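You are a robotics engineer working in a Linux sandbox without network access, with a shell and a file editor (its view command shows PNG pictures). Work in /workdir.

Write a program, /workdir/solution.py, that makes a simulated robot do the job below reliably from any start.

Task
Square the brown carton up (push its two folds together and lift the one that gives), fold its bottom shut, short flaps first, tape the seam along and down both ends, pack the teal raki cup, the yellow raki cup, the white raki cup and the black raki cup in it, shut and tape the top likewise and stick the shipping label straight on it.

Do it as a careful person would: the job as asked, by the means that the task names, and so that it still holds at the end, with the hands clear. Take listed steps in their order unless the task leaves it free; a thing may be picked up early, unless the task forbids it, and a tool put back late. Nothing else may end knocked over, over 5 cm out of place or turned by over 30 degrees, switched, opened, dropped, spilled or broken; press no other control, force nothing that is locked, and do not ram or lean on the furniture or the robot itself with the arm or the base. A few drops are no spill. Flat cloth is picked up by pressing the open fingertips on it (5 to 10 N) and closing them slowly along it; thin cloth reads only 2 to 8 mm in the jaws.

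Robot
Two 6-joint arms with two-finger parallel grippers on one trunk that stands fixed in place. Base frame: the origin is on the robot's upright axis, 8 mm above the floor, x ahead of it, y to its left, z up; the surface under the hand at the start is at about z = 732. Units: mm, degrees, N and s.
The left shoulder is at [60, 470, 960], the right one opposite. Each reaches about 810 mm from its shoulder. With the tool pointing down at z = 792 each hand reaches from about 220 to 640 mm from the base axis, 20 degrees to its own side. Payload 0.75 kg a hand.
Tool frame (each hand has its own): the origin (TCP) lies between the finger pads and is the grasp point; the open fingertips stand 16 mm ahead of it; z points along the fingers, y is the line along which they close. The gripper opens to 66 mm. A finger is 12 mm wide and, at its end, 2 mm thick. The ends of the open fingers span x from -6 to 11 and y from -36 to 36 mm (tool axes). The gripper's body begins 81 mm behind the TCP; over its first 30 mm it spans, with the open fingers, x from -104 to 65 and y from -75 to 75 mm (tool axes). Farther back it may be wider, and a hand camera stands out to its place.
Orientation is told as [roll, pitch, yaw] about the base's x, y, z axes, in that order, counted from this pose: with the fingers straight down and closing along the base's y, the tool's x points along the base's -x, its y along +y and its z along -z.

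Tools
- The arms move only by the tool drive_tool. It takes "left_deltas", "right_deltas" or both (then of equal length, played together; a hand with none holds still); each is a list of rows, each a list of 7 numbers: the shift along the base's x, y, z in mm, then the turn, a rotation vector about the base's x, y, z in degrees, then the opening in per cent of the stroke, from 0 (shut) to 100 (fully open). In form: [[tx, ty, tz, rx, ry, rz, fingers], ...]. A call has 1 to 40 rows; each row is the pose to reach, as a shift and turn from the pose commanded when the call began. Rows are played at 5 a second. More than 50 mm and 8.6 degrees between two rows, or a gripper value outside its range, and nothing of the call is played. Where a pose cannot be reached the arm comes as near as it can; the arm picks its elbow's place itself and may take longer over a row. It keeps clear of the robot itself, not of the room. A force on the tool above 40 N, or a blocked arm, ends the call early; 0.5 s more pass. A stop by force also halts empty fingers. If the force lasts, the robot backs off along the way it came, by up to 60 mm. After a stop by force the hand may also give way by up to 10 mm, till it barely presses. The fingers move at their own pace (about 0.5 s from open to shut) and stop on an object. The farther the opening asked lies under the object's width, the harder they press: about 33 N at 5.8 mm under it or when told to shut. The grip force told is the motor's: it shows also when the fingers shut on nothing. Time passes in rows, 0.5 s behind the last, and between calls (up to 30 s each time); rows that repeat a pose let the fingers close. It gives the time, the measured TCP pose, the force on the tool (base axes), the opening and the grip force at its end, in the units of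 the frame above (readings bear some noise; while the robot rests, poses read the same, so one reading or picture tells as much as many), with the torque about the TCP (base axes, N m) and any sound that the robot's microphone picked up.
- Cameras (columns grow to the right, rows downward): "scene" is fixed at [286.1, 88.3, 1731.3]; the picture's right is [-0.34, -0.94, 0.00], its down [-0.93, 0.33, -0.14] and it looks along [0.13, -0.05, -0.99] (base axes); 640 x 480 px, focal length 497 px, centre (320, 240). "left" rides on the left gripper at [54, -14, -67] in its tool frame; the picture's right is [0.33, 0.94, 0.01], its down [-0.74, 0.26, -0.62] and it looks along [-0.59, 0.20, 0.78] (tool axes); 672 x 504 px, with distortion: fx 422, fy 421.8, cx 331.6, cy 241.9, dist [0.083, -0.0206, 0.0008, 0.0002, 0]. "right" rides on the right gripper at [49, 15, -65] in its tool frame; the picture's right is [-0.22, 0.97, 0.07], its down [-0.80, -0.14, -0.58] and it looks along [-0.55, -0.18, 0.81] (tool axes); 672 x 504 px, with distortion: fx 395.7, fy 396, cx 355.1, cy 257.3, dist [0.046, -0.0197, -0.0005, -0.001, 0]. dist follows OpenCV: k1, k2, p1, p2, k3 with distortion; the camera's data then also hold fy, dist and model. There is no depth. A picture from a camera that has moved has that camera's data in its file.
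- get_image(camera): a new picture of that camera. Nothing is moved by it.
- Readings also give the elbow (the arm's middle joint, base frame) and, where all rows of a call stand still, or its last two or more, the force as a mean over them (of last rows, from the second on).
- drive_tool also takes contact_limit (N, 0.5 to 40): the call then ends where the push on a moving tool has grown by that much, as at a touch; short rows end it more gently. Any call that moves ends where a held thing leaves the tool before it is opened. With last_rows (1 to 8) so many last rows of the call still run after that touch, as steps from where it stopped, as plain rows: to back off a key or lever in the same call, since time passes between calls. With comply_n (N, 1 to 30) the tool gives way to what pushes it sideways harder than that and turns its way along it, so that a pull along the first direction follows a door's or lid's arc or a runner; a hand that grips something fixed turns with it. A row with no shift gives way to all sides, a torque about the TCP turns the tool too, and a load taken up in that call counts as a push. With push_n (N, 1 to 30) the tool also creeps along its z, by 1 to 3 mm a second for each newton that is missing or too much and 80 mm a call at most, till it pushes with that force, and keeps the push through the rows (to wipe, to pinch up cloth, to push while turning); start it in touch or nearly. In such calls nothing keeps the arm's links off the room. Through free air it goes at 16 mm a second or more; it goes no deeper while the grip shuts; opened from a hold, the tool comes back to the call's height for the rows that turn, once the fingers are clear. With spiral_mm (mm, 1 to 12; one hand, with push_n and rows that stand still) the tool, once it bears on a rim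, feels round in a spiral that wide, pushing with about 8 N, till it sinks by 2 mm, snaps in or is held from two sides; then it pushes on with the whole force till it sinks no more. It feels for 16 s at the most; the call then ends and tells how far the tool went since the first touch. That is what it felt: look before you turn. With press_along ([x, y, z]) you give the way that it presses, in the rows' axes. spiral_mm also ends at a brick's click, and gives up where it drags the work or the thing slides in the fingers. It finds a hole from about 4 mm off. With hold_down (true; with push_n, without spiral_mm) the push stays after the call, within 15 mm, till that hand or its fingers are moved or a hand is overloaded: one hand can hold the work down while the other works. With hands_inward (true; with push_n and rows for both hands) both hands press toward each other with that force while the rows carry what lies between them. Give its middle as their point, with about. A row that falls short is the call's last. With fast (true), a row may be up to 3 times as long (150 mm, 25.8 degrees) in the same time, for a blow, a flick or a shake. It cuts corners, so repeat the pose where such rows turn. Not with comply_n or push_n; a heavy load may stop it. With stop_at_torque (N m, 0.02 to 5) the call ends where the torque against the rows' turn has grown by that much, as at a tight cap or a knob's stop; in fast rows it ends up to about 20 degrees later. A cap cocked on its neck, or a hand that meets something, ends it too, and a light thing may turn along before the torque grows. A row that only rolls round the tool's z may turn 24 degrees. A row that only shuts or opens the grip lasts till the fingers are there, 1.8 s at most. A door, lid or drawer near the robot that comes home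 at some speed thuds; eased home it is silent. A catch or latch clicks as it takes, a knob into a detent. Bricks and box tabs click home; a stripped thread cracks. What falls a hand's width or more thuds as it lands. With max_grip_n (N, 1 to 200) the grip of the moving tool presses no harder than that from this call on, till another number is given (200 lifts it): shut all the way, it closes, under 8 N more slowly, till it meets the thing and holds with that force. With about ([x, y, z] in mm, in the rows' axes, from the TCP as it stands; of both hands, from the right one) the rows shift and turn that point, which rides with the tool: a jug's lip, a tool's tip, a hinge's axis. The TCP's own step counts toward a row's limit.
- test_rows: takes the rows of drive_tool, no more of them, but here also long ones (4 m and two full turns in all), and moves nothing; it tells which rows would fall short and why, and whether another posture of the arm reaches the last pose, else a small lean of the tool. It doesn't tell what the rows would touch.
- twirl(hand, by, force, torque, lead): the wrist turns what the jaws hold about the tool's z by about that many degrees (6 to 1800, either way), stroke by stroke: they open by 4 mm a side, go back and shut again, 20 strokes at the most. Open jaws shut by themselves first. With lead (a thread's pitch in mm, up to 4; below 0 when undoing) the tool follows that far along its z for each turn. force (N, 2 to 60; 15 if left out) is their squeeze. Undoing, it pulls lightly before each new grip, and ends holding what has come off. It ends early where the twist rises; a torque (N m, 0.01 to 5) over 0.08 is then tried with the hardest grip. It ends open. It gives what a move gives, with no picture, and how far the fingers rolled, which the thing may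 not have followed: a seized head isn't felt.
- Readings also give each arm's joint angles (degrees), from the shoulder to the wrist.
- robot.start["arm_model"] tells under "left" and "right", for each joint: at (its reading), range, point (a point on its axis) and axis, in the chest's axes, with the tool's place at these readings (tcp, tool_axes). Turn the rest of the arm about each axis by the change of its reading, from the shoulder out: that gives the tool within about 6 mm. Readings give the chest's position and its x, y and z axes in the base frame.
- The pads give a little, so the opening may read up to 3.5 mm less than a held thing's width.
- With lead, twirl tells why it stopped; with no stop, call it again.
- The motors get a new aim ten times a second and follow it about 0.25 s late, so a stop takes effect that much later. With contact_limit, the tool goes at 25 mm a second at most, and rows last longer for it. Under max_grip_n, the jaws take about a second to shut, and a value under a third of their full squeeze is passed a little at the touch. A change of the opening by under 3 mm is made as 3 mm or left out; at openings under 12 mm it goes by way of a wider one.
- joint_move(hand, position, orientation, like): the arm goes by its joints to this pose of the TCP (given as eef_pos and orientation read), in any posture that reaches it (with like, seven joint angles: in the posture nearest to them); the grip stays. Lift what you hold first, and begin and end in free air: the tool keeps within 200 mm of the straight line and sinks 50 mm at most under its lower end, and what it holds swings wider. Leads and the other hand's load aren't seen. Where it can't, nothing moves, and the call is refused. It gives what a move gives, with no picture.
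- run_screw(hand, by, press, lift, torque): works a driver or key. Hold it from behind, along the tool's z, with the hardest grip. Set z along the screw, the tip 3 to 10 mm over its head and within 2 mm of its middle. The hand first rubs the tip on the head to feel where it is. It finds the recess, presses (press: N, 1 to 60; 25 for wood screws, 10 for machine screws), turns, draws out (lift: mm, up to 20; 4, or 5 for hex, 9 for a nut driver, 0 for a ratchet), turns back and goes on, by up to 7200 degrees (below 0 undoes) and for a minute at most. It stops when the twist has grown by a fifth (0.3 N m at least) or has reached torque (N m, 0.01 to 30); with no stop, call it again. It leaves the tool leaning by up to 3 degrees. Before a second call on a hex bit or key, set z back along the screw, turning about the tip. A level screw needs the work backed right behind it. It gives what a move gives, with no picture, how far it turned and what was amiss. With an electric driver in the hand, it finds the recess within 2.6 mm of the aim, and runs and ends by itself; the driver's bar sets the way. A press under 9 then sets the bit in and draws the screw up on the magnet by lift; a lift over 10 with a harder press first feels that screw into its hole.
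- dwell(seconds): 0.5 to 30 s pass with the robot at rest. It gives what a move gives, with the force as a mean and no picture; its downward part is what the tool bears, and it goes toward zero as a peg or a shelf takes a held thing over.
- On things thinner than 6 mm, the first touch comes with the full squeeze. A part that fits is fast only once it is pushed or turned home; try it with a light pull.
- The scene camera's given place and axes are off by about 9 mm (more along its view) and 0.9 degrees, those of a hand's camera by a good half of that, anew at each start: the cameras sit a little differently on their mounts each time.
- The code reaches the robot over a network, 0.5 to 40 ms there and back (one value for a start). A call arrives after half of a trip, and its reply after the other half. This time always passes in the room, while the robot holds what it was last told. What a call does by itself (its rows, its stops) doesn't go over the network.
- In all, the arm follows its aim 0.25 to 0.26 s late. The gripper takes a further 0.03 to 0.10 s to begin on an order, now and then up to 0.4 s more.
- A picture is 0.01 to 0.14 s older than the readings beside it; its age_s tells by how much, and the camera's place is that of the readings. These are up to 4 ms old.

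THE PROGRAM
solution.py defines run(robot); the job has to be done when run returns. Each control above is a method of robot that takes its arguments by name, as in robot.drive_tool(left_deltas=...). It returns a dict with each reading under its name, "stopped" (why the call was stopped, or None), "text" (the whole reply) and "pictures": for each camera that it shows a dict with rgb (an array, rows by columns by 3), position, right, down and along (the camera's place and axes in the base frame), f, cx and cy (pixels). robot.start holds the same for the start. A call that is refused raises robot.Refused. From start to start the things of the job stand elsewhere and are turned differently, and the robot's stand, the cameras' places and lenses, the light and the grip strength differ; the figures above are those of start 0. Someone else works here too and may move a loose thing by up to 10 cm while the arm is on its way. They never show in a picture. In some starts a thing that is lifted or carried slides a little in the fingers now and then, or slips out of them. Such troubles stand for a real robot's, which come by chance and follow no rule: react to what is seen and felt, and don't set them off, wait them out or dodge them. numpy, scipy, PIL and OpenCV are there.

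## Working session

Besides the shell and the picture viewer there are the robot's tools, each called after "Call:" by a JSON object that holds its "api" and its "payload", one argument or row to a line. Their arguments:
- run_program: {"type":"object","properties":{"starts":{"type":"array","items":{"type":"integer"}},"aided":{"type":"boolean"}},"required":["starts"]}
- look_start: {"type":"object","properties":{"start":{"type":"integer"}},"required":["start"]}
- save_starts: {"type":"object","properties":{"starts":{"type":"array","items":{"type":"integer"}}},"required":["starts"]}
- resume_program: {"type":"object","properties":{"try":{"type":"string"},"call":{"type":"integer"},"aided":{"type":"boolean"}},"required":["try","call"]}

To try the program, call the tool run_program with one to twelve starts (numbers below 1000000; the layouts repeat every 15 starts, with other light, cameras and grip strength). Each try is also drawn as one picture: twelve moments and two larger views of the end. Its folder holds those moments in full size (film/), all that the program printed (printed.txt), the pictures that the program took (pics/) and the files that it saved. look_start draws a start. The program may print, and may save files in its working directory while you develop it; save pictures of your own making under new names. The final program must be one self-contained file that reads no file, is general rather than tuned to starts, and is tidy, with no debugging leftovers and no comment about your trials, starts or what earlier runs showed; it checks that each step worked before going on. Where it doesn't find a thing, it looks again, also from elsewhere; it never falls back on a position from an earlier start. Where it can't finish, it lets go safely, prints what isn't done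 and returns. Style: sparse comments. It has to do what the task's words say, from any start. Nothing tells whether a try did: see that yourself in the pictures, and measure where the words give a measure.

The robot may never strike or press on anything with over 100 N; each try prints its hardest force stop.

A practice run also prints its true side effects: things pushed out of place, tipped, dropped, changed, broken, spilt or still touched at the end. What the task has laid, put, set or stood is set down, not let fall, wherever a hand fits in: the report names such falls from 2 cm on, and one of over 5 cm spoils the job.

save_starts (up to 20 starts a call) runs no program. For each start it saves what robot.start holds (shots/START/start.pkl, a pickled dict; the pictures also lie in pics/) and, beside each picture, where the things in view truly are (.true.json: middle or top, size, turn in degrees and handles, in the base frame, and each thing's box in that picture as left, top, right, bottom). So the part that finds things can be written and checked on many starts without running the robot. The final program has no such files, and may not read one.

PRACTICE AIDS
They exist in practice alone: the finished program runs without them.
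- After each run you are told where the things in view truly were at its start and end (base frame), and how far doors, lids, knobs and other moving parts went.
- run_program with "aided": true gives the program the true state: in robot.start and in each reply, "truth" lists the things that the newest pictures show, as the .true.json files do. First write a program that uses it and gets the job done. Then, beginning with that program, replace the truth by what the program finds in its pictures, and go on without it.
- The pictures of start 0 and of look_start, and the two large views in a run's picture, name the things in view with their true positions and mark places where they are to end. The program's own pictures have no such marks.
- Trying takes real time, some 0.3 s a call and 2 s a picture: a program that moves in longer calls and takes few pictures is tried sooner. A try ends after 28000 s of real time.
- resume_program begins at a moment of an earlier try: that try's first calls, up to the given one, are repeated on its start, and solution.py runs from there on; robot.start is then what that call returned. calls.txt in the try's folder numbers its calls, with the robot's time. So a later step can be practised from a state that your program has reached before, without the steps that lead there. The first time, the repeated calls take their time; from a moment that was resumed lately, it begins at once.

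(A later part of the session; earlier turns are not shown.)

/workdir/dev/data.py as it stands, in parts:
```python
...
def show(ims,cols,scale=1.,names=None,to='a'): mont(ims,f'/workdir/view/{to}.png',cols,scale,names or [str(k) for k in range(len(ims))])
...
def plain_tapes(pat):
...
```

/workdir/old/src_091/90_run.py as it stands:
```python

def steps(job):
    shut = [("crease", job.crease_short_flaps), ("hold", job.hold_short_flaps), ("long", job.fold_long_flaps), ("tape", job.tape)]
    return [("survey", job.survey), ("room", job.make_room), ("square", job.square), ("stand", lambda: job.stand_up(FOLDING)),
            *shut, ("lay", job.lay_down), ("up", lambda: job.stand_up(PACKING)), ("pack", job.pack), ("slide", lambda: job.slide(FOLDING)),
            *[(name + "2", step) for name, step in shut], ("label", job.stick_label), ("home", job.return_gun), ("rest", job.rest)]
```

```bash
cd /workdir; cat src/80_job.py
```

```text
# ----------------------------------------------------------------- the job

# Where on the table both arms can do each kind of work (x, y, heading); taping: the bottom, the top.
FOLDING, PACKING, TAPING = (385, 70, -100), (350, -5, -105), ((392, 78, -135), (419, 77, -133))
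LYING = (420, 70, -112)
QUARTERS = ((-1, 1), (1, 1), (-1, -1), (1, -1))
FLAT_EDGE = rectangle(-95, -117, 235, 117, 6)[::4]
ON_CARTON, ON_GUN = ("carton", "table", "arm"), ("gun", "table", "arm")


def raising(lying, spot, slant):
    """The poses of a hand that comes to the lying carton's flap (three), bends it up and stands the carton on the spot."""
    start, angles = place(*origin(lying.pose)[:2], spot[2, 3], heading(lying.pose)), np.linspace(90, 0, 7)
    way = tipping(start, spot, angles, lying.foot, np.interp(angles, [0, 20, 45, 80], [20, 25, 15, 0]))
    way = lip_pinch(lying.but(pose=way), slant, np.minimum(55 - angles, 0))
    return np.r_[shift(0, 0, vec(25, -7, 3)) @ lip_pinch(lying, slant, 0, 35, vec(60, 45, 0)),
                 way, shift(0, 0, -16) @ way[-1:]]


def down_to(spots, tilt=0):
    """The ways of a cup down to spots on the table."""
    return [shift(0, 0, vec(56, 13, 2)) @ tumbled(*spot, yaw, tilt) for spot in spots for yaw in range(0, 360, 30)]


def cup_holds(cup, grip):
    """The ways of a hand down to that grip, in the cup's frame; a standing cup can be taken from any side."""
    up = cup[2, :3]
    return {yaw: shift(np.outer([60, 0], up)) @ turn(2, yaw) @ grip for yaw in range(0, 360, 20 if abs(up[2]) > 0.5 else 360)}


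def label_holds(way):
    """A hand's poses along that way at the feeder, for each pitch and slant of its fingers."""
    s, h = way.T
    return {(pitch, askew): label_pinch(s, 0, h, pitch, askew) for askew in (0, 15, 25) for pitch in (20, 27, 34)}


def sliding(carton, goal, side, slant):
    """The poses of a hand that comes to the standing carton's flap (three) and slides the carton to the goal."""
    way = lip_pinch(carton.but(pose=between(carton.pose, goal, 6)), slant, carton.folds[side], side=side)
    return np.r_[lip_pinch(carton, slant, carton.folds[side], 0, vec(70, 45, 0), side), way]


class Job(Bench):
    def attempt(self, step, *details):
        """Does a step; after a mishap it lets go, looks how things are now and takes the step up from there."""
        for tries in range(6):
            try:
                if tries and self.carton:
                    self.take_stock()
                return step(*details)
            except (Failed, self.robot.Refused) as failure:
                retried(self, failure)  # DEV
                self.let_go()
                if tries == 5:
                    raise

    def let_go(self):
        """Puts down what the hands still hold and takes them clear."""
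        for arm in self.arms:
            if arm.held and arm.held != "label" and arm.width < 1.5:
                self.lost.append(arm.held)
                self.things[arm.held] = shift(*origin(arm.pose)[:2], self.table)
                arm.hold(None)
            with suppress(Failed, self.robot.Refused):
                self.back_off(arm)
        for arm in self.arms[::-1]:
            with suppress(Failed, self.robot.Refused):
                if arm.held == "gun" and arm.grip[0, 3] < 0:
                    self.swing_gun(arm)
                elif arm.held == "gun":
                    self.lay_gun(self.things["gun"])
                elif arm.held in CUPS:
                    self.set_cup(arm, self.cup_way(arm, down_to(self.free_spots(arm.held, arm), tilt_of(self.things[arm.held]))))
                if not arm.held:
                    self.rest(arm)

    def take_stock(self):
        self.see_carton()
        if any(arm.held not in (None, "label") for arm in self.arms):
            raise Failed("a hand finds no place for what it holds")
        if "gun" in self.lost:
            self.lost.remove("gun")
            # A step that needs the gun looks for it again.
            with suppress(Failed):
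                self.seek("gun")
                self.lost += [cup for cup in CUPS if cup in self.room and gap_to(self.room["gun"], origin(self.things[cup])) < 60]
        while self.lost:
            name = self.lost[-1]
            over_carton = self.carton.sealed and norm((self.things[name] - self.carton.pose)[:2, 3]) < 180
            if not (over_carton and self.spot_packed(name)):
                self.seek(name)
            self.lost.pop()

    def station(self, spot):
        return place(spot[0], spot[1], self.table, spot[2])

    def stations(self):
        return [box(self.station(PACKING), [-115, -95, 0], [115, 95, 100]),
                *[box(self.station(spot), [-210, -110, 0], [130, 130, 100]) for spot in (FOLDING, *TAPING)]]

    def flat_at(self, spots):
        return place(spots[..., 0], spots[..., 1], self.table, spots[..., 2])

    def flat_spot(self):
        return np.r_[origin(self.carton.base)[:2], wrap(heading(self.carton.base) + 110) - 110]

    def slid(self, base, shear):
        """While it opens, the carton is pushed on to where the right hand can reach over it."""
        excess = np.clip(norm((origin(base) - self.right.shoulder)[:2]) - 680, 0, 150)
        return base @ shift(np.interp(shear, [26, 72], [0, excess]), 0, 0)

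    def squaring(self, base, shear=FLAT):
        """The outermost poses of the left and of the right hand while they open the carton."""
        half, end = self.slid(base, 42), self.slid(base, 90)
        return ([left_fold(base, 12, 70), left_fold(base, 12), left_fold(end), left_fold(end, 40, 20)],
                [right_fold(base, shear, gap=15, up=70), right_fold(base, shear, gap=15), right_fold(half, 42, 30),
                 right_fold(end, 90, 35, 10), right_fold(end, 145, 42, 10)])

    def squaring_ease(self, spot):
        """How easily the flat carton can be opened and stood up from there."""
        base, loose = self.flat_at(spot), ON_CARTON + CUPS + ("gun",)
        swept = [corners(Carton.lying(self.slid(base, shear), shear).panels()) for shear in (18, 50, 72)]
        ease = gap_to(self.obstacles(loose), np.r_[at(base, FLAT_EDGE), np.reshape(swept, (-1, 3))]).min() - 5
        works = list(zip(self.arms, self.squaring(base), (0, STROKE)))
        works += [(self.left, raising(Carton.lying(self.slid(base, 90), 90), self.station(FOLDING), 35), 30)]
        for arm, poses, opening in works:
            if ease > 0:
                ease = min(ease, self.rate(arm, poses, opening, loose)[0])
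        return min(ease, 10)

    def squaring_spot(self):
        here = self.flat_spot()
        spots = grid(np.arange(380, 481, 15), np.arange(80, 341, 20), np.arange(-130, -87, 6)).reshape(-1, 3)
        rated = []
        for spot in np.vstack([here, spots]):
            cramped = gap_to(self.room.get("gun", []), at(self.flat_at(spot), rectangle(-260, -65, -95, 65, 30))).min() < 0
            effort = norm((spot - here) * [1, 1, 2])
            rated.append((self.squaring_ease(spot) - 3 * cramped - 3 * (effort > 0) - effort / 100, spot))
        self.robot.log('squaring', here, rated[0][0], max(rated, key=lambda r: r[0]))  # DEV
        return max(rated, key=lambda r: r[0])[1]

    def flat_way(self, goal, ignore):
        """Spots by which the flat carton gets to the goal."""
        here = self.flat_spot()
        detours = here + (goal - here) * self.random.uniform(0, 1, (400, 3)) + self.random.normal(0, [45, 45, 0], (400, 3))
        boxes = self.obstacles(ON_CARTON + ignore)
        for wanted in (25, 15, 5):
            nodes = route(here, goal, detours, vec(1, 1, 2.5),
                          lambda spots: gap_to(boxes, at(self.flat_at(spots), FLAT_EDGE)).min(-1), wanted)
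            if nodes is not None:
                return np.vstack([here] + [np.linspace(a, b, int(norm((b - a) * [1, 1, 2.5]) / 15) + 2)[1:]
                                           for a, b in zip(nodes, nodes[1:])])
        raise Failed("the flat carton is hemmed in")

    def make_room(self):
        goal = self.squaring_spot()
        way = self.flat_at(self.flat_way(goal, CUPS + ("gun",)))
        busy = [box(base, [-105, -127, 0], [245, 127, 100]) for base in way]
        busy += [box(way[-1], [-250, -60, 0], [340, 60, 100]), *self.stations()]
        for name in sorted(CUPS, key=lambda name: self.things[name][1, 3]):
            self.right_cup(name)
            cup = self.things[name]
            if gap_to(busy, origin(cup)) < CUP_RADIUS or not self.packable(cup, CUPS):
                self.park_cup(name, busy)
        self.park_gun(busy)
        self.drag(goal)

    # The cups

    def packable(self, foot, ignore):
        holds = foot @ turn(2, np.arange(0, 360, 60))[:, None] @ shift(0, 0, vec(0, 90)) @ cup_pinch(1, 15)
        return any(self.rate(arm, poses, 30, ON_CARTON + ignore, (0,))[0] > 12 for poses in holds for arm in self.arms)

    def free_spots(self, name, arm, busy=(), count=2):
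        """Spots near a cup where it is out of the way and can be taken again."""
        spots = level(self.table, (430, 80), (170, 540), 20).reshape(-1, 3)
        spots = spots[norm((spots - arm.shoulder)[:, :2]) < 600]
        worth = self.spare(spots + 25 * Z, busy, (name,)).clip(None, 60) - 0.08 * norm(spots - origin(self.things[name]))
        chosen = []
        for spot in spots[np.argsort(-worth)]:
            if all(norm(spot - other) > 15 * count for other in chosen) and self.packable(shift(spot), (name,)):
                chosen.append(spot)
                if len(chosen) == count:
                    break
        return chosen

    def park_cup(self, name, busy):
        ways = {arm: down_to(self.free_spots(name, arm, busy)) for arm in self.by_nearness(name)}
        arm, ways = self.take_cup(name, [(arm, cup_pinch(side, tilt), ways[arm])
                                         for arm in ways for tilt in (15, 25, 35, 45, 55) for side in (1, -1)])
        self.set_cup(arm, self.cup_way(arm, ways))

    def by_nearness(self, name):
        return sorted(self.arms, key=lambda arm: arm is not self.nearest_arm(origin(self.things[name])))

    def right_cup(self, name):
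        """Stands a fallen cup up, by a quarter turn at a time; one that points the wrong way is laid anew first."""
        for _ in range(6):
            if not tilt_of(self.things[name]):
                return
            plans = (plan for arm in self.by_nearness(name) for plan in self.turnings(name, arm))
            arm, ways = self.take_cup(name, plans, 3)
            self.set_cup(arm, self.cup_way(arm, ways))
            self.seek(name)
        raise Failed(f"the {name} cup does not stand up")

    def turnings(self, name, arm):
        """Plans for take_cup that bring a fallen cup nearer to standing, the best first."""
        spots, lies = self.free_spots(name, arm, self.stations()[:1], 5), tilt_of(self.things[name]) == 90
        if lies:
            yield from [(arm, grip, down_to(spots)) for grip in CUP_RIGHTING]
        ways = [way for way in down_to(spots, 90)
                if any(self.rate(arm, way @ grip, STROKE, (name, "arm"), (0,))[0] > 6 for grip in CUP_RIGHTING)]
        for spin, slant, roll in itertools.product((0, 22, -22), (90, 110, 70, 125, 55, 135) if lies else (135,), (0, 180)):
            yield arm, cup_clasp(slant, roll, spin), ways
        for spin, slant, roll in itertools.product((0, 22, -22, 40, -40), (105, 90) if lies else (), (90, -90)):
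            yield arm, shift(0, 0, -2) @ cup_clasp(slant, roll, spin), ways

    def cup_ease(self, name, arm, grip, ways):
        picks = [self.things[name] @ poses for poses in cup_holds(self.things[name], grip).values()]
        ease, opening = 8, cup_opening(grip)
        for choices in (picks, [way @ grip for way in ways]):
            if ease > -2:
                ease = min(ease, max([self.rate(arm, poses, opening, (name, "arm"), (0,))[0] for poses in choices], default=-99))
        return ease

    def take_cup(self, name, plans, enough=8):
        """Lifts a cup by an easy one of the plans (arm, grip, ways down to its new place); returns its arm and ways."""
        rated = []
        for plan in plans:
            rated.append((self.cup_ease(name, *plan), plan))
            if rated[-1][0] >= enough:
                break
        arm, grip, ways = max(rated, key=lambda r: r[0])[1]
        opening = cup_opening(grip)
        self.rest(self.other(arm))
        yaw = self.approach(name, arm, cup_holds(self.things[name], grip), opening)
        pose = self.things[name] @ turn(2, yaw) @ grip
        self.move(arm.to([shift(0, 0, 30) @ pose, pose]), step=6)
        self.grasp(arm, name + " cup", opening - 28, opening - 10, 22)
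        arm.hold(name, grip, CUP_SHAPE)
        del self.room[name]
        self.move(arm.to(shift(0, 0, 40) @ pose), step=8)
        return arm, ways

    def cup_way(self, arm, ways):
        return ways[self.reach(arm, {k: way @ arm.grip for k, way in enumerate(ways)}, 0, ("table", "carton"), (0,), 4)]

    def set_cup(self, arm, way):
        name, poses = arm.held, way @ arm.grip
        self.move(arm.to(poses[1:-1]), step=10)
        self.move(arm.to(poses[-1]), step=3)
        if arm.width < 1.5:
            raise Failed(f"the {name} cup has slipped")
        arm.hold(None)
        self.put(name, way[-1] if tilt_of(way[-1]) else shift(origin(way[-1])))
        self.open(arm, min(arm.width + 18, STROKE))
        self.move(arm.to(poses[-2::-1]), step=10)

    def berth(self, u, w):
        """The roomiest place for a cup in one quarter of the carton."""
        places = grid(u * np.arange(22, 41, 3), w * np.arange(21, 37, 3)).reshape(-1, 2)
        return max(places, key=lambda place: min(self.elbow_room(place), 58) - 0.1 * norm(place - [34 * u, 30 * w]))

    def away_from(self, name):
        """A spot to which the standing carton can be slid so that a hand gets at that cup."""
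        def worth(spot):
            way = between(self.station(PACKING), self.station(spot), 4)
            rim = at(way, rectangle(-LENGTH / 2, -WIDTH / 2, LENGTH / 2, WIDTH / 2, 25)[::5])
            room = min(norm(rim[-1] - origin(self.things[name])).min(), 130)
            return room + 9 * min(self.spare(rim, (), ("carton",)).min(), 12) - 0.2 * norm(spot - PACKING)

        return max(PACKING + grid(range(-25, 76, 25), range(-90, 181, 30), [0]).reshape(-1, 3), key=worth)

    def pack(self, name):
        def plans():
            return [(arm, cup_pinch(np.sign(berth.prod()), 15), down_into(self.carton, berth)) for arm in self.arms[::-1]]

        self.set_up(PACKING)
        if name in self.berths:
            return
        berth = max((self.berth(*quarter) for quarter in QUARTERS), key=lambda berth: min(self.elbow_room(berth), 55))
        if tilt_of(self.things[name]) or all(self.cup_ease(name, *plan) <= -2 for plan in plans()):
            self.set_up(self.away_from(name))
            if tilt_of(self.things[name]):
                self.right_cup(name)
            else:
                self.park_cup(name, self.stations())
< truncated lines 289-607 >
...tep=5)
        self.see_carton()

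    def turn_over(self):
        if not self.carton.sealed:
            STATE['top'] = True  # DEV
            self.put_carton(Carton(self.carton.pose @ turn(0, 180), 90, sealed=True))
        self.park_gun(self.stations())
        self.set_up(PACKING)

    def shut(self):
        if self.carton.folds[FRONT] < 30:
            self.set_up(FOLDING)
            self.crease_short_flaps()
            self.hold_short_flaps()
        if self.carton.folds[BACK] < 30:
            self.fold_long_flaps()
        if self.carton.folds[BACK] < 30:
            raise Failed("the flaps do not stay folded")

    def crease_short_flaps(self):
        def plan(carton):
            for arm, side in hands:
                poses = [shift(0, 0, 60) @ short_push(carton, side, 0, 10)]
                self.reach(arm, poses + [short_push(carton, side, fold) for fold in (0, 45, 102)], 22, ("carton", "arm"), (0,))

        def bend(folds, force=0, gap=0):
            shapes = [(carton.but(shear=np.interp(fold, [10, 35], [carton.shear, 90])), fold) for fold in folds]
            self.move(*[arm.to([short_push(shape, side, fold, gap) for shape, fold in shapes],
                               push=[-force * min(1, fold / 40) * shape.flap(side, fold)[:3, 2] for shape, fold in shapes])
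                        for arm, side in hands], step=5)

        hands = list(zip(self.arms, (LEFT, RIGHT)))
        self.close_in(plan, self.arms)
        carton = self.carton
        self.put_carton(carton.but(shear=89, folds=CREASED), carton)
        bend([0], gap=7)
        for folds in ([0, 15, 30, 45, 60, 75, 90, 102], [80, 102]):
            bend(folds, 3)
            bend([80, 55])
        bend([50], gap=15)
        self.see_carton()
        if self.carton.folds[LEFT] < 30:
            raise Failed("the short flaps do not bend")

    def hold_short_flaps(self):
        """Ends with the left hand on both of them."""
        def plan(carton):
            spans = [short_span(carton, fold) for fold in (56, 70, 85, 100)]
            holds = [short_hold(carton, fold) for fold in (56, 70, 85, 96)]
            self.reach(right, [short_hold(carton, 56, 15)] + holds, 60, ("carton", "arm"))
            self.reach(left, [shift(-40 * carton.pose[:3, 0]) @ short_span(carton, 56, 30)] + spans, STROKE, ("carton", "arm"))
            return carton, spans, holds

        left, right = self.arms
        carton, spans, holds = self.close_in(plan, self.arms)
        self.move(right.to(holds, push=-4 * Z), step=4)
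        self.move(left.to(short_span(carton, 56, 8)), step=8)
        self.move(left.to(spans, push=-2 * Z), step=4)
        self.move(left.to(spans[-1], push=-10 * Z))
        self.move(right.to(shift(along(carton.pose, [60, 0, 40])) @ right.target), step=10)
        rep(self, 'span')  # DEV
        self.put_carton(carton.but(folds=(0, 100, 0, 100)), carton)

    def fold_long_flaps(self):
        """Folds them over the short flaps, and by them turns the carton to where it is taped."""
        def take(arm, folds):
            side, fold = sides[arm], carton.folds[sides[arm]]
            folds = np.maximum(folds, fold)
            slants[arm] = self.reach(arm, {slant: np.r_[
                long_pinch(carton, side, fold, slant, vec(70, 0)), long_pinch(carton, side, folds, slant),
                long_pinch(turning, side, 44, slant), long_pinch(turned, side, ends[arm], slant)]
                for slant in (55, 48, 42, 62, 35)}, 30, ("carton", "arm"))
            self.move(arm.to(long_pinch(carton, side, fold, slants[arm])), step=7)
            self.grasp(arm, "long flap", 1.2, 6)
            bend(arm, carton, folds)

        def leg(arm, shape, folds):
            poses = long_pinch(shape, sides[arm], np.array(folds), slants[arm])
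            twist = -np.clip(6 * np.array(folds), 0, 200)[..., None] * shape.wall(sides[arm])[..., :3, 0]
            return arm.to(poses, push=np.c_[np.tile(-2 * Z, (len(poses), 1)), twist])

        def bend(arm, shape, folds):
            self.move(leg(arm, shape, folds), step=6)

        def release(arm, fold):
            self.move(arm.to(arm.target))
            self.open(arm, 20)
            self.move(arm.to(long_pinch(turned, sides[arm], fold, slants[arm], 70)), step=10)

        left, right = self.arms
        carton, turned = self.carton, self.standing(TAPING[self.carton.sealed])
        turning = carton.but(pose=shift(0, 0, vec(5, 5, 5, 5, 5, 0)) @ between(carton.pose, turned.pose, 6))
        sides, slants = {left: BACK, right: FRONT}, {}
        ends = {left: vec(47, 52), right: vec(60, 75, 88)}
        take(right, [10, 20, 30, 38])
        if left.push.any():
            self.move(left.to(shift(0, 0, 100) @ left.target), step=6)
            self.move(left.to(shift(along(carton.pose, [-80, 0, 40])) @ left.target))
        self.put_carton(*[shape.but(folds=folds) for folds in (HALF_SHUT, CREASED) for shape in (carton, turned)])
        take(left, [10, 20, 32, 44])
        self.move(*[leg(arm, turning, [44] * 6) for arm in self.arms], step=7)
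        rep(self, 'turned')  # DEV
        bend(right, turned, [*ends[right], 65, 42])
        release(right, 42)
        bend(left, turned, ends[left])
        self.put_carton(*[turned.but(shear=90, folds=folds) for folds in (SHUT, HALF_SHUT, CREASED)])
        seam = seam_of(turned)
        self.reach(right, [press(seam, -40, 5, h, 0, 55) for h in (85, 0)], STROKE, ("carton", "arm"))
        self.move(right.to(press(seam, -40, 5, 36, 0, 55), push=-4 * Z), step=5)
        release(left, 52)
        self.press_shut(seam, -40, 0, 55)
        self.move(right.to(press(seam, -40, 0, 70, 0, 55)), step=6)
        self.see_carton()

    def press_shut(self, seam, s, stagger, pitch):
        """The right hand comes down on both long flaps, then draws its fingertips straight toward the seam."""
        for across, force in ((61, 10), (52, 11), (43, 13), (35, 15), (28, 18)):
            pose = press(seam, s, 0, 0, atan2(stagger, across), pitch)
            self.move(self.right.to(pose, norm([stagger, across]), -force * Z), step=5)
        rep(self, 'pressed', self.right)  # DEV

    def present_gun(self):
        """Brings the gun to the carton and sees how it sits in the hand."""
        left, right = self.arms
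        self.take_gun([TAPING_PITCH])
        seam = seam_of(self.carton)
        self.reach(left, gun_on(seam, *np.r_[TAPE_READY[:1], TAPE_ALONG[:4]].T[:3]) @ left.grip, 0, ("carton", "arm"), (0,), 4)
        gun = at(left.target @ inv(left.grip), [150, 0, -29])
        views = [self.look(right, gun, along(seam, eye)) for eye in ([210, -210, 60], [40, -280, 80])]
        grip, fit = find_grip(self.picture(left), views, left.pose)
        self.robot.log('grip', gfmt(grip), round(fit, 2), self.robot.truth and gfmt(true_grip(self)))  # DEV
        if fit < 1.1:
            raise Failed("the tape gun sits badly in the hand")
        self.carry_gun(grip)
        self.move(left.to(shift(60 * seam[:3, 1]) @ left.target), step=8)

    def taping_grip(self, seam):
        """The grip on the gun, canted about the roller as little as brings its whole way within reach."""
        way = gun_on(seam, *np.vstack([TAPE_READY, TAPE_UP, TAPE_ALONG, TAPE_DOWN, TAPE_OFF]).T[:3])
        grips = shift(ROLLER) @ turn(1, vec(0, 2.5, -2.5, 5, -5)) @ shift(-ROLLER) @ self.left.grip
        eases = [min(self.rate(self.left, way @ grip, 0, ("carton", "arm"), (0,))[0], 5) for grip in grips]
        self.robot.log('cant', np.array(eases))  # DEV
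        if max(eases) < -2:
            raise Failed("the seam is out of reach")
        return grips[np.argmax(eases)]

    def tape(self):
        def done():
            return self.carton.folds[BACK] > 80 and taped(self.views, self.carton)

        if not done():
            self.park_gun(self.stations())
            if self.carton.folds[BACK] < 80:
                self.set_up(TAPING[self.carton.sealed])
            self.present_gun()
            self.see_carton()
            self.lay_tape(seam_of(self.carton))
            self.lay_gun(self.things["gun"])
            self.see_carton()
        STATE['red'] = []; taped(self.views, self.carton); self.robot.log('red', STATE['red'])  # DEV
        if not done():
            raise Failed("the tape does not lie all along the seam")

    def lay_tape(self, seam):
        """Rolls it up one end, along the seam and down the other end, while the right hand holds the flaps; cuts it."""
        def roll(*way, step=3):
            s, h, lean, forward, up = np.vstack(way).T
            poses, force = gun_on(seam, s, h, lean) @ grip, along(seam, vec(forward, 0, up))
            twist = np.cross(at(seam, vec(s, 0, h)) - origin(poses), force)
            self.move(left.to(poses, push=np.c_[force, twist]), step=step)
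            rollerlog(self, f'{s[-1]} {h[-1]} {lean[-1]}', roller())  # DEV
            return self.heard

        def roller():
            return at(inv(seam) @ left.pose @ inv(grip), ROLLER)

        left, right = self.arms
        grip = self.taping_grip(seam)
        self.reach(right, press(seam, 42, 0, vec(85, 0), 23, 44), STROKE, ("carton", "arm"), (0,))
        self.press_shut(seam, 42, 26, 44)
        roll(TAPE_READY, step=8)
        give = 0
        for h in (-40, *range(-40, -17, 3)):
            sticks = "rip" in roll([give - 110, h, -29, 4.5, 0])
            # What the gun gives in the grip is missing from the push.
            give = np.clip(roller()[0] + 106, 0, 16)
            if sticks:
                break
        else:
            raise Failed("the tape does not stick")
        self.put_carton(*[self.carton.but(folds=folds) for folds in (SHUT, TAPED)])
        self.guesses.reverse()  # DEV
        roll([give - 110, h + 5, -29, 4.5, 0])
        for lift in give + vec(0, 10, 20):
            roll(TAPE_UP[:2] + [give, 0, 0, 0, 0], TAPE_UP[2:4] + [0, lift, 0, 0, 0], TAPE_UP[4:])
            if roller()[0] > -90:
                break
        else:
            raise Failed("the roller does not get over the carton's edge")
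        self.move(right.to([press(seam, 48, 0, 25, 42, 44), press(seam, 30, -56, 35, 48, 40)]), step=8)
        self.move(right.to(press(seam, -10, -48, 20, 55, 35), 0), step=12)
        roll(TAPE_ALONG, step=4)
        # Under the weight of both hands at once, the carton would sway on its open flaps.
        self.move(right.to(press(seam, 0, 0, 12, 48, 40)), step=10)
        self.move(right.to(press(seam, 0, 0, 0, 48, 40), push=-19 * Z), step=5)
        rep(self, 'side', right)  # DEV
        roll(TAPE_DOWN, step=4)
        for h in range(-27, -40, -3):
            # The more the gun gives, the lower the roller already is.
            if roll([110, h, 66, -5, -1]) or roller() @ (X + Z) < 68:
                break
        for lean in range(60, 14, -5):
            if "snap" in roll([110, h - 2, lean, -3, 0]):
                break
        roll(TAPE_OFF, step=6)
        self.move(right.to(press(seam, 0, 0, 70, 48, 40)), step=6)

    # The label

    def take_label(self):
        arm, holds = self.right, label_holds(LABEL_PEEL)
        self.rest(self.left)
        hold = holds[self.approach("label", arm, holds, 24, (0, 180))]
        way = self.things["label"] @ hold
        self.move(arm.to(way[1:3]), step=5)
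        self.open(arm, 0, max_grip_n=200)
        self.move(arm.to(way[3:]), step=5)
        arm.hold("label", balls=LABEL_SHAPE)
        lablog(self, 'peeled')  # DEV

    def return_label(self):
        """Lays a label that is still in the hand back on its feeder."""
        arm = self.right
        if arm.held == "label":
            ways = {key: self.things["label"] @ hold for key, hold in label_holds(LABEL_BACK).items()}
            way = ways[self.reach(arm, ways, 0, ("label",), step=4)]
            self.move(arm.to(way[1]), step=4)
            self.open(arm, 24)
            arm.hold(None)
            self.move(arm.to(way[2:]), step=5)
            self.rest(arm)

    def stick_label(self):
        def plan(carton):
            spots = seam_of(carton) @ LABEL_SPOTS
            spot = spots[self.reach(right, dict(enumerate(spots[:, None] @ straight)), 0, ("carton", "arm"), step=4)]
            self.face(left, origin(spot) + 60 * Z, along(spot, [30, 0, 240]))
            return spot

        left, right = self.arms
        s, h, pitch = LABEL_LAY.T
        straight = label_pinch(s, 0, h, pitch, 0)
        if not right.held:
            if all(self.rate(right, spot @ straight, 0, ("carton", "arm"))[0] <= -2 for spot in seam_of(self.carton) @ LABEL_SPOTS):
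                self.park_gun(self.stations())
            self.take_label()
        spot = self.close_in(plan, [left])
        roll = 180 * (right.pose[:3, 0] @ (spot @ straight[0])[:3, 0] < 0)
        (slid, aside, askew), fit = find_pinch(self.picture(left), right.pose @ turn(2, roll))
        lablog(self, f'over {slid:.1f} {aside:.1f} {askew:.1f} fit {fit:.2f}', spot)  # DEV
        if fit < 0.3:
            right.hold(None)
            raise Failed("the label is not in the hand")
        way = spot @ label_pinch(s + slid, aside, h, pitch, askew)
        self.reach(right, way, 0, ("carton", "arm"), step=4)
        self.move(right.to(way[:-2]), step=4)
        self.dab_label(spot, [(25, 0)])
        self.open(right, 8)
        right.hold(None)
        self.label = spot
        self.move(right.to(way[-2:]), step=4)
        self.move(left.to(shift(0, 0, 50) @ left.target), step=6)

    def dab_label(self, label, points):
        """Presses on the points in turn, and stays on the last; a stroke would drag the carton along."""
        s, aside, h = np.vstack([(*points[0], 50), *[(*point, h) for point in points for h in (12, 0, 12)]]).T
        ways = {pitch: press(label, s, aside, h, -90, pitch) for pitch in (72, 60)}
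        way = ways[self.reach(self.left, ways, 0, ("carton", "arm"))]
        for k in range(2, len(way), 3):
            self.move(self.left.to(way[k - 2:k]), step=8)
            self.move(self.left.to(way[k], push=-7 * Z), step=3)
            rep(self, 'dab', self.left)  # DEV

    def see_label(self):
        """The label's pose on the carton; it has to lie straight and within the top."""
        self.see_carton()
        top = seam_of(self.carton)
        label = inv(top) @ self.label
        crooked = wrap(heading(label), 180)
        self.robot.log('label', origin(label), round(crooked, 1)); lablog(self, 'true', top)  # DEV
        overhang = np.abs(at(label, LABEL_OUTLINE[0])[:, :2]) - vec(LENGTH, WIDTH) / 2 - CARD
        if abs(crooked) > 8 or overhang.max() > 0:
            raise Failed("the label does not lie straight on the carton")
        return top @ place(*origin(label), crooked)

    def smooth_label(self):
        self.rest(self.right)
        self.dab_label(self.see_label(), [(9, 0), (-9, 0), (-27, 0), (-45, 24), (-45, -24), (45, -24), (45, 24)])
        self.move(self.left.to(shift(0, 0, 50) @ self.left.target), step=6)
        self.see_label()
```

```bash
cd /workdir; sed -n 276,400p src/80_job.py
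```

```text
        def plans():
            return [(arm, cup_pinch(np.sign(berth.prod()), 15), down_into(self.carton, berth)) for arm in self.arms[::-1]]

        self.set_up(PACKING)
        if name in self.berths:
            return
        berth = max((self.berth(*quarter) for quarter in QUARTERS), key=lambda berth: min(self.elbow_room(berth), 55))
        if tilt_of(self.things[name]) or all(self.cup_ease(name, *plan) <= -2 for plan in plans()):
            self.set_up(self.away_from(name))
            if tilt_of(self.things[name]):
                self.right_cup(name)
            else:
                self.park_cup(name, self.stations())
            self.set_up(PACKING)
        arm, _ = self.take_cup(name, plans())
        self.set_cup(arm, self.close_in(lambda carton: self.cup_way(arm, down_into(carton, berth)), [arm]))
        seen = self.spot(name, [self.picture(arm)], level(self.table + 2 * CARD, origin(self.things[name])[:2], (60, 60)), 15)
        del self.room[name]
        self.robot.log('packed', berth, cuplog(self, name, self.carton.pose))  # DEV
        if seen:
            self.berths[name] = at(inv(self.carton.pose), origin(self.things[name]))
        elif not self.spot_packed(name):
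            self.lost.append(name)
            raise Failed(f"the {name} cup is not in the carton")

    # The tape gun

    def gun_ease(self, pose, pitches=(TAPING_PITCH,)):
        return max(self.rate(self.left, pose @ GUN_HOLDS[pitch], 50, ON_GUN, (0,))[0] for pitch in pitches)

    def gun_places(self, x, y, headings, busy=()):
        """Poses for the gun on the table, roomy and near ones first."""
        poses = place(*grid(x, y, [self.table + GUN_LIES], headings).reshape(-1, 4).T)
        spare = (self.spare(at(poses, GUN_SHAPE[3:, :3]), busy, ("gun",)) - GUN_SHAPE[3:, 3]).min(1)
        spare = np.minimum(spare, gap_to(self.obstacles(("table", "trunk", "gun")) + list(busy), at(poses, [-50, 0, 0])) - 18)
        worth = spare.clip(None, 20) - 0.05 * np.array([distance(pose, self.things["gun"]) for pose in poses])
        return poses[np.argsort(-worth)]

    def gun_berth(self, busy):
        for pose in self.gun_places(range(280, 461, 20), range(300, 641, 20), range(-30, 61, 10), busy):
            if self.gun_ease(pose) > 9:
                return pose
        raise Failed("there is no room for the tape gun")

    def park_gun(self, busy):
        """Sees to it that the gun lies out of the way, and so that it can be taken for taping."""
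        self.fetch_gun()
        if not (gun_misses(busy, self.things["gun"]) and self.gun_ease(self.things["gun"]) > 2):
            berth = self.gun_berth(busy)
            self.take_gun()
            self.lay_gun(berth)

    def fetch_gun(self):
        """Lays a gun that is upside down or out of reach where the left hand can take it."""
        if "gun" not in self.room:
            self.seek("gun")
        here = self.things["gun"]
        if here[2, 2] > 0 and self.gun_ease(here, GUN_HOLDS) >= 0:
            return
        on_plate = inv(here) @ place(*origin(here)[:2], self.table + GUN_LIES, heading(here))
        holds = {hold: on_plate @ gun_lift(*hold)
                 for hold in itertools.product((0, 12, -12), (0, 120, 240, -130), (90, 65, 115, 45, 135))}
        arm = max(self.arms, key=lambda arm: min(max(self.rate(arm, here @ way, 40, ON_GUN)[0] for way in holds.values()), 3))
        self.rest(self.other(arm))
        way = holds[self.approach("gun", arm, holds, 40, (0, 180))]
        roll = turn(2, 180 * (here[2, 2] * arm.target[:3, 0] @ here[:3, 0] < 0))
        self.robot.log('fetch', arm.name, fmt(here))  # DEV
        self.move(arm.to(self.things["gun"] @ way[:2]), step=8)
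        self.grasp(arm, "tape gun", 17, 32, 14)
        del self.room["gun"]
        arm.hold("gun", gun_pinch(HANDLE_END - 5, 0, 0) @ roll, GUN_SHAPE, 3, GUN_MIDDLE)
        self.move(arm.to(self.things["gun"] @ way[2:]), step=10)
        gunlog(self, arm, 'hangs')  # DEV
        if arm is self.left:
            return self.swing_gun(arm)
        self.things["gun"] = self.gun_berth(self.stations())
        self.hand_gun_over()
        self.lay_gun(self.things["gun"])

    def swing_gun(self, arm):
        """Lays down a gun that hangs from the hand."""
        way, loose = gun_swing() @ turn(2, 180 * (arm.grip[2, 0] < 0)), ("table", "leaflet")
        for pose in self.gun_places(range(260, 541, 30), -arm.sign * np.arange(160, 641, 30), range(-180, 180, 20)):
            if (gun_misses(self.obstacles(("table",)), pose) and (arm is self.right or self.gun_ease(pose, GUN_HOLDS) > 5)
                    and self.rate(arm, pose @ way, 0, loose, (0,))[0] > 3):
                break
        else:
            raise Failed("there is no room for the tape gun")
        self.reach(arm, pose @ way, 0, loose, (0,), 3)
        gunlog(self, arm, 'over ' + fmt(pose))  # DEV
        self.move(arm.to(pose @ way), step=8)
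        gunlog(self, arm, 'swung')  # DEV
        arm.hold(None)
        self.put("gun", pose)
        self.open(arm, 50)
        self.move(arm.to(shift(0, 0, 80) @ arm.target), step=10)

    def hand_gun_over(self):
        left, right = self.arms
        ways = {right: shift(vec(0, -60), 0, 0) @ right.grip, left: gun_grip(44, vec(90, 0), 80)}
        spots = grid(range(290, 451, 40), range(-160, 41, 40), [self.table + 310], range(0, 181, 20)).reshape(-1, 4)
        pose = max(place(*spots.T) @ turn(1, 90),
                   key=lambda pose: min(self.rate(arm, pose @ way, 50, ("arm",), (0,))[0] for arm, way in ways.items()))
        for arm, way in ways.items():
            self.reach(arm, pose @ way, 50 * (arm is left), ("arm",), (0,), 3)
        gunlog(self, right, 'offered')  # DEV
        self.move(left.to(pose @ ways[left]), step=8)
        self.grasp(left, "tape gun", 17, 26)
        self.carry_gun(ways[left][1], DROOPING_SHAPE)
        right.hold(None)
        self.open(right, 50)
        self.move(right.to(pose @ ways[right]), step=10)
        gunlog(self, left, 'taken')  # DEV
        self.rest(right)

    def take_gun(self, pitches=tuple(GUN_HOLDS)):
        arm = self.left
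        self.fetch_gun()
        self.rest(self.right)
        pitch = self.approach("gun", arm, {pitch: GUN_HOLDS[pitch] for pitch in pitches}, 50)
        grip = self.things["gun"] @ GUN_HOLDS[pitch][1]
        self.move(arm.to([shift(0, 0, 45) @ grip, grip]), step=8)
        self.grasp(arm, "tape gun", 17, 26)
        del self.room["gun"]
        self.carry_gun(gun_grip(45, 0, 40))
```

```bash
cd /workdir; cat src/70_bench.py src/90_run.py
```

```text
# -------------------------------------------------------- what stands where

CUPS = ("teal", "yellow", "white", "black")
MAP_CELL = 4
MAP = level(0, half=(270, 680), cell=MAP_CELL)
# A point of the table and where to look at it from.
TABLE_LOOKS = {
    "left": [(450, 560, -60, -30, 310), (450, 390, -60, 40, 300), (440, 200, -80, 130, 300), (440, 60, 60, 160, 260)],
    "right": [(400, -420, -40, -20, 310), (440, -270, -60, -80, 300), (330, -120, 0, -120, 290),
              (520, -120, -130, -140, 280), (440, 100, -40, -170, 290)]}


class Bench(Motion):
    """Knows where the things on the table are, and keeps that up by looking."""

    def __init__(self, robot):
        super().__init__(robot)
        self.table, self.front = 742.0, 230.0
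        self.carton = self.bare = self.gun_home = self.label = None
        self.things, self.berths, self.guesses, self.views, self.lost = {}, {}, [], [], []

    def put(self, name, pose):
        self.things[name] = pose
        self.room[name] = [box(pose, *b) for b in {"gun": GUN_BOXES, "label": FEEDER_BOXES}.get(name, CUP_BOXES)]

    def put_carton(self, carton, *others):
        """Notes how the carton should be now, and how else it may be."""
        self.carton, self.guesses, self.room["carton"] = carton, [carton, *others], carton.panels()

    def put_table(self, top, leaflet, half_width):
        self.room["table"] = [box(np.eye(4), [100, -1900, 600], [1200, 1900, top])]
        self.room["leaflet"] = [box(leaflet @ turn(1, -LEAFLET_SLOPE), [0, -half_width, -200], [400, half_width, 0])]

    def rest(self, *arms):
        for arm in arms or self.arms:
            self.go(arm, REST, STROKE)

    def scan(self, arms):
        views = []
        for arm in arms:
            views += [self.look(arm, vec(x, y, self.table), vec(*eye)) for x, y, *eye in TABLE_LOOKS[arm.name]]
            self.rest(arm)
        return views

    def survey(self):
        self.put_table(845, shift(530, 290, 700), 620)
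        for arm in self.arms:
            self.anchor(arm)
        self.rest()
        views, slanted = self.scan(self.arms), []
        for arm in self.arms:
            for q in SURVEY[arm.name]:
                self.go(arm, vec(*q))
                slanted.append(self.picture(arm))
            self.rest(arm)
        leaflet = find_leaflet(calibrate(self.arms, views + slanted))
        self.put_table(self.table, leaflet, 300)
        base, fit = find_flat_carton(views, self.backdrop(), self.table, 6)
        if fit < 0.85:
            raise Failed("the flat carton is not to be seen")
        self.table = base[2, 3] + 1
        self.put_table(self.table, leaflet, 300)
        self.put_carton(Carton.lying(shift(Z) @ base, FLAT))
        for name in ("gun", "label") + CUPS:
            if not self.spot(name, views + slanted, level(self.table)):
                self.seek(name)
        self.gun_home = self.things["gun"]
        points = MAP + self.table * Z
        known = gap_to(self.obstacles(("table", "leaflet", "trunk", "label")), points + 5 * Z) < 25
        self.bare = ndimage.binary_closing(bare_table(views + slanted, points) | known, iterations=4)
        self.front = np.percentile(MAP[self.bare.argmax(0), 0, 0][np.abs(MAP[0, :, 1]) < 350], 90) + 5

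    def backdrop(self):
        """What may show brown without being the carton: the leaflet and the floor before the table."""
        return self.room["leaflet"] + [box(np.eye(4), [-900, -2000, 700], [self.front, 2000, self.table])]

    def find(self, name, views, points):
        """The thing's pose at one of the points of the table, and how well the views show it."""
        if name == "gun":
            return find_gun(views, points)
        if name == "label":
            return find_label(views, points + LABEL_LIES * Z)
        return find_cup(views, points, name, self.obstacles(("table", "trunk", "carton") + CUPS))

    def spot(self, name, views, points, within=np.inf):
        """Notes the thing's place if the views show it, no farther than within from where it was."""
        pose, fit = self.find(name, views, points)
        self.robot.log('spot', name, len(views), fmt(pose), round(fit, 2), off(self, name, pose))  # DEV
        least = 0.3 if len(views) > (1 if name in CUPS else 2) else 0.2
        found = fit > least and distance(self.things.get(name, pose), pose) < within
        if found:
            self.put(name, pose)
        return found

    def around(self, name):
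        return level(self.table, origin(self.things[name])[:2], (300, 300) if name == "gun" else (170, 170))

    def nearest_arm(self, point):
        return min(self.arms, key=lambda arm: norm(point - arm.shoulder) + 150 * (arm is self.left))

    def spot_fallen(self, name, views):
        """Likewise for a cup that is not upright, by its brown sleeve where the table was bare."""
        if name not in CUPS or self.bare is None:
            return False
        known = [(pose, half + 8) for pose, half in self.obstacles(("table", "trunk", "label", name))]
        points = MAP + (self.table + 30) * Z
        likely = self.bare / (1 + norm(points - origin(self.things[name])) / 400)
        point, brown = brown_spot(views, known + self.backdrop(), points, likely)
        self.robot.log('brown', point, round(brown, 2))  # DEV
        if brown < 0.1:
            return False
        arm = self.nearest_arm(point)
        views = [self.look(arm, point, vec(x, y * arm.sign, z)) for x, y, z in ((-120, 0, 170), (20, -120, 170), (20, 70, 200))]
        pose, fit = find_fallen_cup(views, level(self.table, point[:2], (18, 18), 3).reshape(-1, 3))
        self.robot.log('fallen', at(pose, [0, 0, 25]), pose[:3, 2], round(fit, 2), cuplog(self, name))  # DEV
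        if fit > 0.3:
            self.put(name, pose)
        return fit > 0.3

    def spot_packed(self, name):
        """Notes where the cup is in the open carton, if a look into it shows it."""
        pose, floor = self.carton.pose, self.table + 2 * CARD
        self.rest(self.left)
        views = [self.look(self.right, at(pose, [u, 0, -20]), along(pose, [30 - u, w, 280]))
                 for u, w in ((-40, -30), (40, 0), (0, 30))]
        cup, fit = find_cup(views, level(floor, origin(pose)[:2], (130, 130)), name, [])
        if fit < 0.4:
            points = grid(np.arange(-70, 71, 4), np.arange(-44, 45, 4), [floor - pose[2, 3]]).reshape(-1, 3)
            cup, fit = find_fallen_cup(views, at(pose, points[self.elbow_room(points) > 44]))
        self.robot.log('inside', at(cup, [0, 0, 25]), cup[:3, 2], round(fit, 2), cuplog(self, name))  # DEV
        berth = at(inv(pose) @ cup, CUP_HEIGHT / 2 * Z)
        if fit >= 0.4 and (np.abs(berth[:2]) < [LENGTH / 2, WIDTH / 2]).all():
            self.berths[name] = berth
        return name in self.berths

    def elbow_room(self, points):
        """How far points in the carton are from the middle of the nearest cup in it."""
        return np.min([norm(points[..., :2] - berth[:2]) for berth in (200 * X, *self.berths.values())], 0)

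    def seek(self, name):
        """Looks for a thing from above its last place, then all over the table."""
        if name in self.things:
            middle = at(self.things[name], GUN_MIDDLE if name == "gun" else 20 * Z)
            arm = self.nearest_arm(middle)
            views = [self.look(arm, middle, vec(x, -80 * arm.sign, 270)) for x in (-100, 20)]
            if self.spot(name, views, self.around(name)) or self.spot_fallen(name, views):
                return
        self.rest()
        views = self.scan(self.arms)
        if not (self.spot(name, views, level(self.table)) or self.spot_fallen(name, views)):
            raise Failed(f"the {name} is not to be seen")

    def approach(self, name, arm, holds, opening, rolls=(0,)):
        """Brings the hand before a thing, ready for one of the holds {key: poses in the thing's frame}."""
        def come():
            return self.reach(arm, {k: self.things[name] @ poses for k, poses in holds.items()}, opening, (name,), rolls)

        for _ in range(4):
            thing, key = self.things[name], come()
            if self.spot(name, [self.picture(arm)], self.around(name), 12):
                return key
            self.seek(name)
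            if distance(thing, self.things[name]) < 12:
                return come()
        raise Failed(f"the {name} does not stay in its place")

    def see_carton(self):
        """Finds the carton anew, near one of the guesses."""
        carton = self.carton
        for wander in (90, 240):
            middle = origin(carton.pose)
            views = [self.look(arm, middle, vec(x, -y * arm.sign, z)) for arm in self.arms if not arm.held
                     for x, y, z in ((-90, 150, 390), (0, 330, 280))]
            if self.label is not None and not self.spot_label(views, wander):
                continue
            carton, fit = fit_carton(views, self.backdrop(), self.guesses, (15, 15, 0, 6, 5))
            if fit < 0.925:
                other, better = fit_carton(views, self.backdrop(), self.guesses, (15, 15, 0, 6, 5), wander)
                carton, fit = (other, better) if better > fit + 0.02 else (carton, fit)
            self.robot.log('carton', fmt(carton.pose), round(carton.shear), carton.folds.round(), round(fit, 2), coff(self, carton))  # DEV
            if fit > 0.85:
                self.views = views
                return self.put_carton(carton)
        raise Failed("the carton does not look as it should")

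    def spot_label(self, views, wander):
        """Notes where the label is on the carton, and masks it in the views, as it would not pass for card."""
        label, fit = find_label(views, level(self.label[2, 3], origin(self.label)[:2], (wander + 100,) * 2))
        r, _, b = colour_at(views, at(label, LABEL_MARGIN))
        found = fit > 0.3 and r < 1.27 * b
        self.robot.log('label fit', round(fit, 2), round(r / b, 2))  # DEV
        if found:
            self.label = label
            for view in views:
                view.mask(at(label, 1.1 * LABEL_OUTLINE[0]))
        return found

    def close_in(self, plan, arms):
        """Brings the hands before the carton as plan does, and sees that it is still there."""
        for _ in range(3):
            carton = self.carton
            chosen = plan(carton)
            fit = agreement([self.picture(arm) for arm in arms], self.backdrop(), carton)
            self.robot.log('close in', round(fit, 2))  # DEV
            if fit > 0.8:
                return chosen
            for arm in arms:
                if arm.held:
                    self.go(arm, REST)
            self.see_carton()
            if distance(carton.pose, self.carton.pose) < 8:
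                return plan(self.carton)
        raise Failed("the carton does not stay in its place")

    def spare(self, points, busy, ignore):
        """How far points of the table are from its edge, from things on it and from the busy boxes."""
        cells = (points[..., :2] - MAP[0, 0, :2]) / MAP_CELL
        bare = ndimage.map_coordinates(ndimage.distance_transform_edt(self.bare), np.moveaxis(cells, -1, 0), order=1)
        return np.minimum(MAP_CELL * bare, gap_to(self.obstacles(("table", "trunk") + ignore) + list(busy), points))
def steps(job):
    return [("look over the table", job.survey),
            ("square the carton up", job.set_up, FOLDING),
            ("fold its bottom shut", job.shut),
            ("tape its bottom", job.tape),
            ("turn it over", job.turn_over),
            *[(f"pack the {name} cup", job.pack, name) for name in CUPS],
            ("fold its top shut", job.shut),
            ("tape its top", job.tape),
            ("stick the label on", job.stick_label),
            ("smooth the label down", job.smooth_label),
            ("put the tape gun back", job.return_gun),
            ("take the hands away", job.rest)]


def run(robot):
    job = Job(robot)
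    left = steps(job)
    try:
        while left:
            job.attempt(*left[0][1:])
            del left[0]
    except (Failed, robot.Refused) as failure:
        with suppress(Failed, robot.Refused):
            job.return_label()
        print(f"Stopped because {failure}. Not done:", ", ".join(step[0] for step in left))
```

```bash
cd /workdir; sed -n 1,110p src/50_things.py
```

```text
# ------------------------------------------------------------------ things

LEAFLET_SLOPE = 54.0
SLOTS = [stroke((x, end * 50, 12), (x, end * 110, 12)) for x in (42, 48) for end in (-1, 1)]

CUP_HEIGHT, CUP_RADIUS = 50.0, 24.0
CUP_BOXES = [([-21, -21, 0], [21, 21, 52])]
CUP_OUTLINE = [ring(0, 0, CUP_HEIGHT - 1, 21.7), ring(0, 0, CUP_HEIGHT - 1, 18)]
# Its edges: height, radius, the way that they face along the axis.
CUP_RINGS = ((0, 15.5, -1), (13.5, 24, -1), (38, 24.5, 0), (50, 22.7, 1))

# The gun's x runs along its handle, its y toward the side of the roll.
GUN_LIES = 29.0
GUN_UPSET = shift(0, 0, 20) @ turn(1, -4) @ turn(0, 180)
GUN_MIDDLE, ROLLER = vec(114, 15, -2), vec(234, -33, 0)
GUN_OUTLINE = [ring(130, 26, 24.5, 54), ring(130, 26, 24.5, 38), ring(234, -33, 25, 12), rectangle(-61, -11, 66, 11, 12)]
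GUN_IN_HAND = [ring(130, 26, 24.5, 54)[13:24], ring(130, 26, -22.5, 54)[17:24], stroke((71, -6, 13), (71, 6, 13)),
               stroke((55, 20, -25), (55, 40, -25))]
GUN_PLATE = [stroke(*vec([56, 160, 238, 231, 191, 56, 56], [40, 39, -31, -41, -31, -14, 40], -29))]
GUN_BOXES = [([-61, -12, -16], [70, 12, 16]), ([66, -28, -29], [184, 80, 29]), ([180, -45, -29], [246, 10, 29])]

LABEL_LIES = 75.0
LABEL_OUTLINE = [rectangle(-57, -38, 57, 38, 0)]
LABEL_MARGIN = rectangle(-53, -35, 53, 35, 0)
FEEDER_BOXES = [([-35, -60, -75], [86, 60, 1]), ([-57, -38, -3], [57, 38, 1])]


def level(z, middle=(450, 80), half=(270, 600), cell=2.0):
    return grid(*[m + np.arange(-h, h + 1, cell) for m, h in zip(middle, half)], [z])[:, :, 0]


def find_leaflet(spots):
    """The frame in the middle of the leaflet's foot, its x pointing away from the robot."""
    spots = spots[(spots[:, 2] > 790) & (spots[:, 0] > 560)]
    yaws = np.arange(-40, 40, 0.5)
    feet = at(turn(2, -yaws), spots)
    feet[..., 0] -= (feet[..., 2] - 700) * cos(LEAFLET_SLOPE) / sin(LEAFLET_SLOPE)
    on = np.abs(feet[..., 0] - np.median(feet[..., 0], 1)[:, None]) < 3
    k = on.sum(1).argmax()
    x, y, _ = feet[k, on[k]].T
    return turn(2, yaws[k]) @ shift(x.mean(), np.percentile(y, [1, 99]).mean(), 700)


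def bare_table(views, points):
    """Where most views show the table's own colour."""
    votes = -0.3
    for view in views:
        r, g, b = np.moveaxis(cv2.blur(view.tones, (3, 3)), 2, 0)
        grey = (r < 1.27 * b) & (b < 1.25 * r) & (g > 0.42)
        steep = unit(origin(view.pose) - points)[..., 2] ** 2
        votes += steep * view.sample(points, np.float32(1.5 * grey - 0.5) * view.clear)
    return votes > 0


def dazzled(views, red):
    """Whether a camera is at the end of its range with that much red."""
    return red * max(view.arm.white[0] for view in views) > 245


def brownness(view, backdrop):
    """1 where the picture shows card, -1 where it does not, 0 where that cannot be told."""
    r, g, b = np.moveaxis(cv2.blur(view.tones, (3, 3)), 2, 0)
    bleached = dazzled([view], r) & (b < 0.95)
    weight = np.clip((r - 1.27 * b) / 0.08, np.float32(bleached) - 1, 1)
    pixels = grid(np.arange(2, len(r), 4), np.arange(2, len(r.T), 4))[..., ::-1]
    far = at(view.pose, 3000 * view.bearings(pixels)).reshape(pixels.shape[:2] + (3,))
    doubtful = cv2.resize(np.uint8(hidden(backdrop, far, origin(view.pose))), r.shape[::-1]) > 0
    doubtful |= (r > 1.6 * g + 0.1) | (g > 2.1 * b + 0.15)
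    return np.where(doubtful, np.minimum(weight, 0), weight) * view.clear


def agreement(views, backdrop, carton):
    """How well the carton covers the brown in the views (up to 1)."""
    weights = [brownness(view, backdrop) for view in views]
    brown, known = [np.maximum(w, 0) for w in weights], [np.abs(w) for w in weights]
    panels, around = [corners([(pose[None], half + more) for pose, half in carton.panels()]) for more in (0, 12)]
    inside = cover(views, brown, panels)[0]
    return inside / (cover(views, brown, around)[0] + cover(views, known, panels)[0] - inside + 500)


def fit_carton(views, backdrop, guesses, spread, wander=0):
    """The carton that best covers the brown in the views, and how well it does.

    The spread is that of x, y, z, heading and shear. With wander it is also sought that far off.
    """
    weights = [brownness(view, backdrop) for view in views]
    small = [cv2.resize(weight, None, fx=0.25, fy=0.25, interpolation=cv2.INTER_AREA) for weight in weights]

    def varied(carton, values):
        loose = carton.shear > FLAT and not carton.sealed and carton.folds[BACK] < 30
        shear = np.maximum(carton.shear + loose * values[..., 4], FLAT)
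        risen = shift(0, 0, WIDTH / 2 * (sin(shear) - sin(carton.shear)) * carton.pose[2, 1])
        pose = shift(origin(carton.pose) + values[..., :3]) @ turn(2, values[..., 3]) @ shift(-origin(carton.pose))
        return carton.but(pose=risen @ pose @ carton.pose, shear=shear)

    def covered(carton, values, maps):
        return cover(views, maps, corners(varied(carton, values).panels()))

    def improved(carton, maps, share, rounds):
        def score(values):
            return covered(carton, values, maps) - 40 * ((values / np.maximum(spread, 1)) ** 2).sum(1)
        return varied(carton, climb(score, np.zeros(5), share * vec(*spread), rounds))

    if wander:
        steps = np.arange(-wander, wander + 1, 30)
        tries = grid(steps, steps, [0], np.arange(-90, 90, 22.5), [0]).reshape(-1, 5)
        guesses = [varied(guess, tries[covered(guess, tries, small).argmax()]) for guess in guesses]
    guesses = [improved(improved(guess, small, 1, 12), small, 0.6, 12) for guess in guesses]
    still = np.zeros((1, 5))
    carton = improved(max(guesses, key=lambda guess: covered(guess, still, small)), weights, 0.25, 16)
```

```bash
cd /workdir; ./p <<'E'
ims,names=plain_tapes('131_*'); print(len(ims), names[:70])
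show(ims[:36],6,.75,names[:36])
E
cp view/a.png view/t131a.png
```

```text
46 ['155 541', '155 548', '155 855', '155 863', '156 483', '156 491', '156 813', '156 821', '157 453', '157 461', '157 775', '157 783', '158 470', '158 478', '158 815', '158 822', '159 482', '159 490', '159 852', '159 860', '160 437', '160 444', '160 758', '160 765', '161 472', '161 479', '161 812', '161 820', '162 441', '162 449', '162 834', '162 842', '163 474', '163 481', '163 830', '163 837', '164 491', '164 499', '164 855', '164 863', '165 493', '165 502', '165 864', '165 872', '166 445', '166 452']
```

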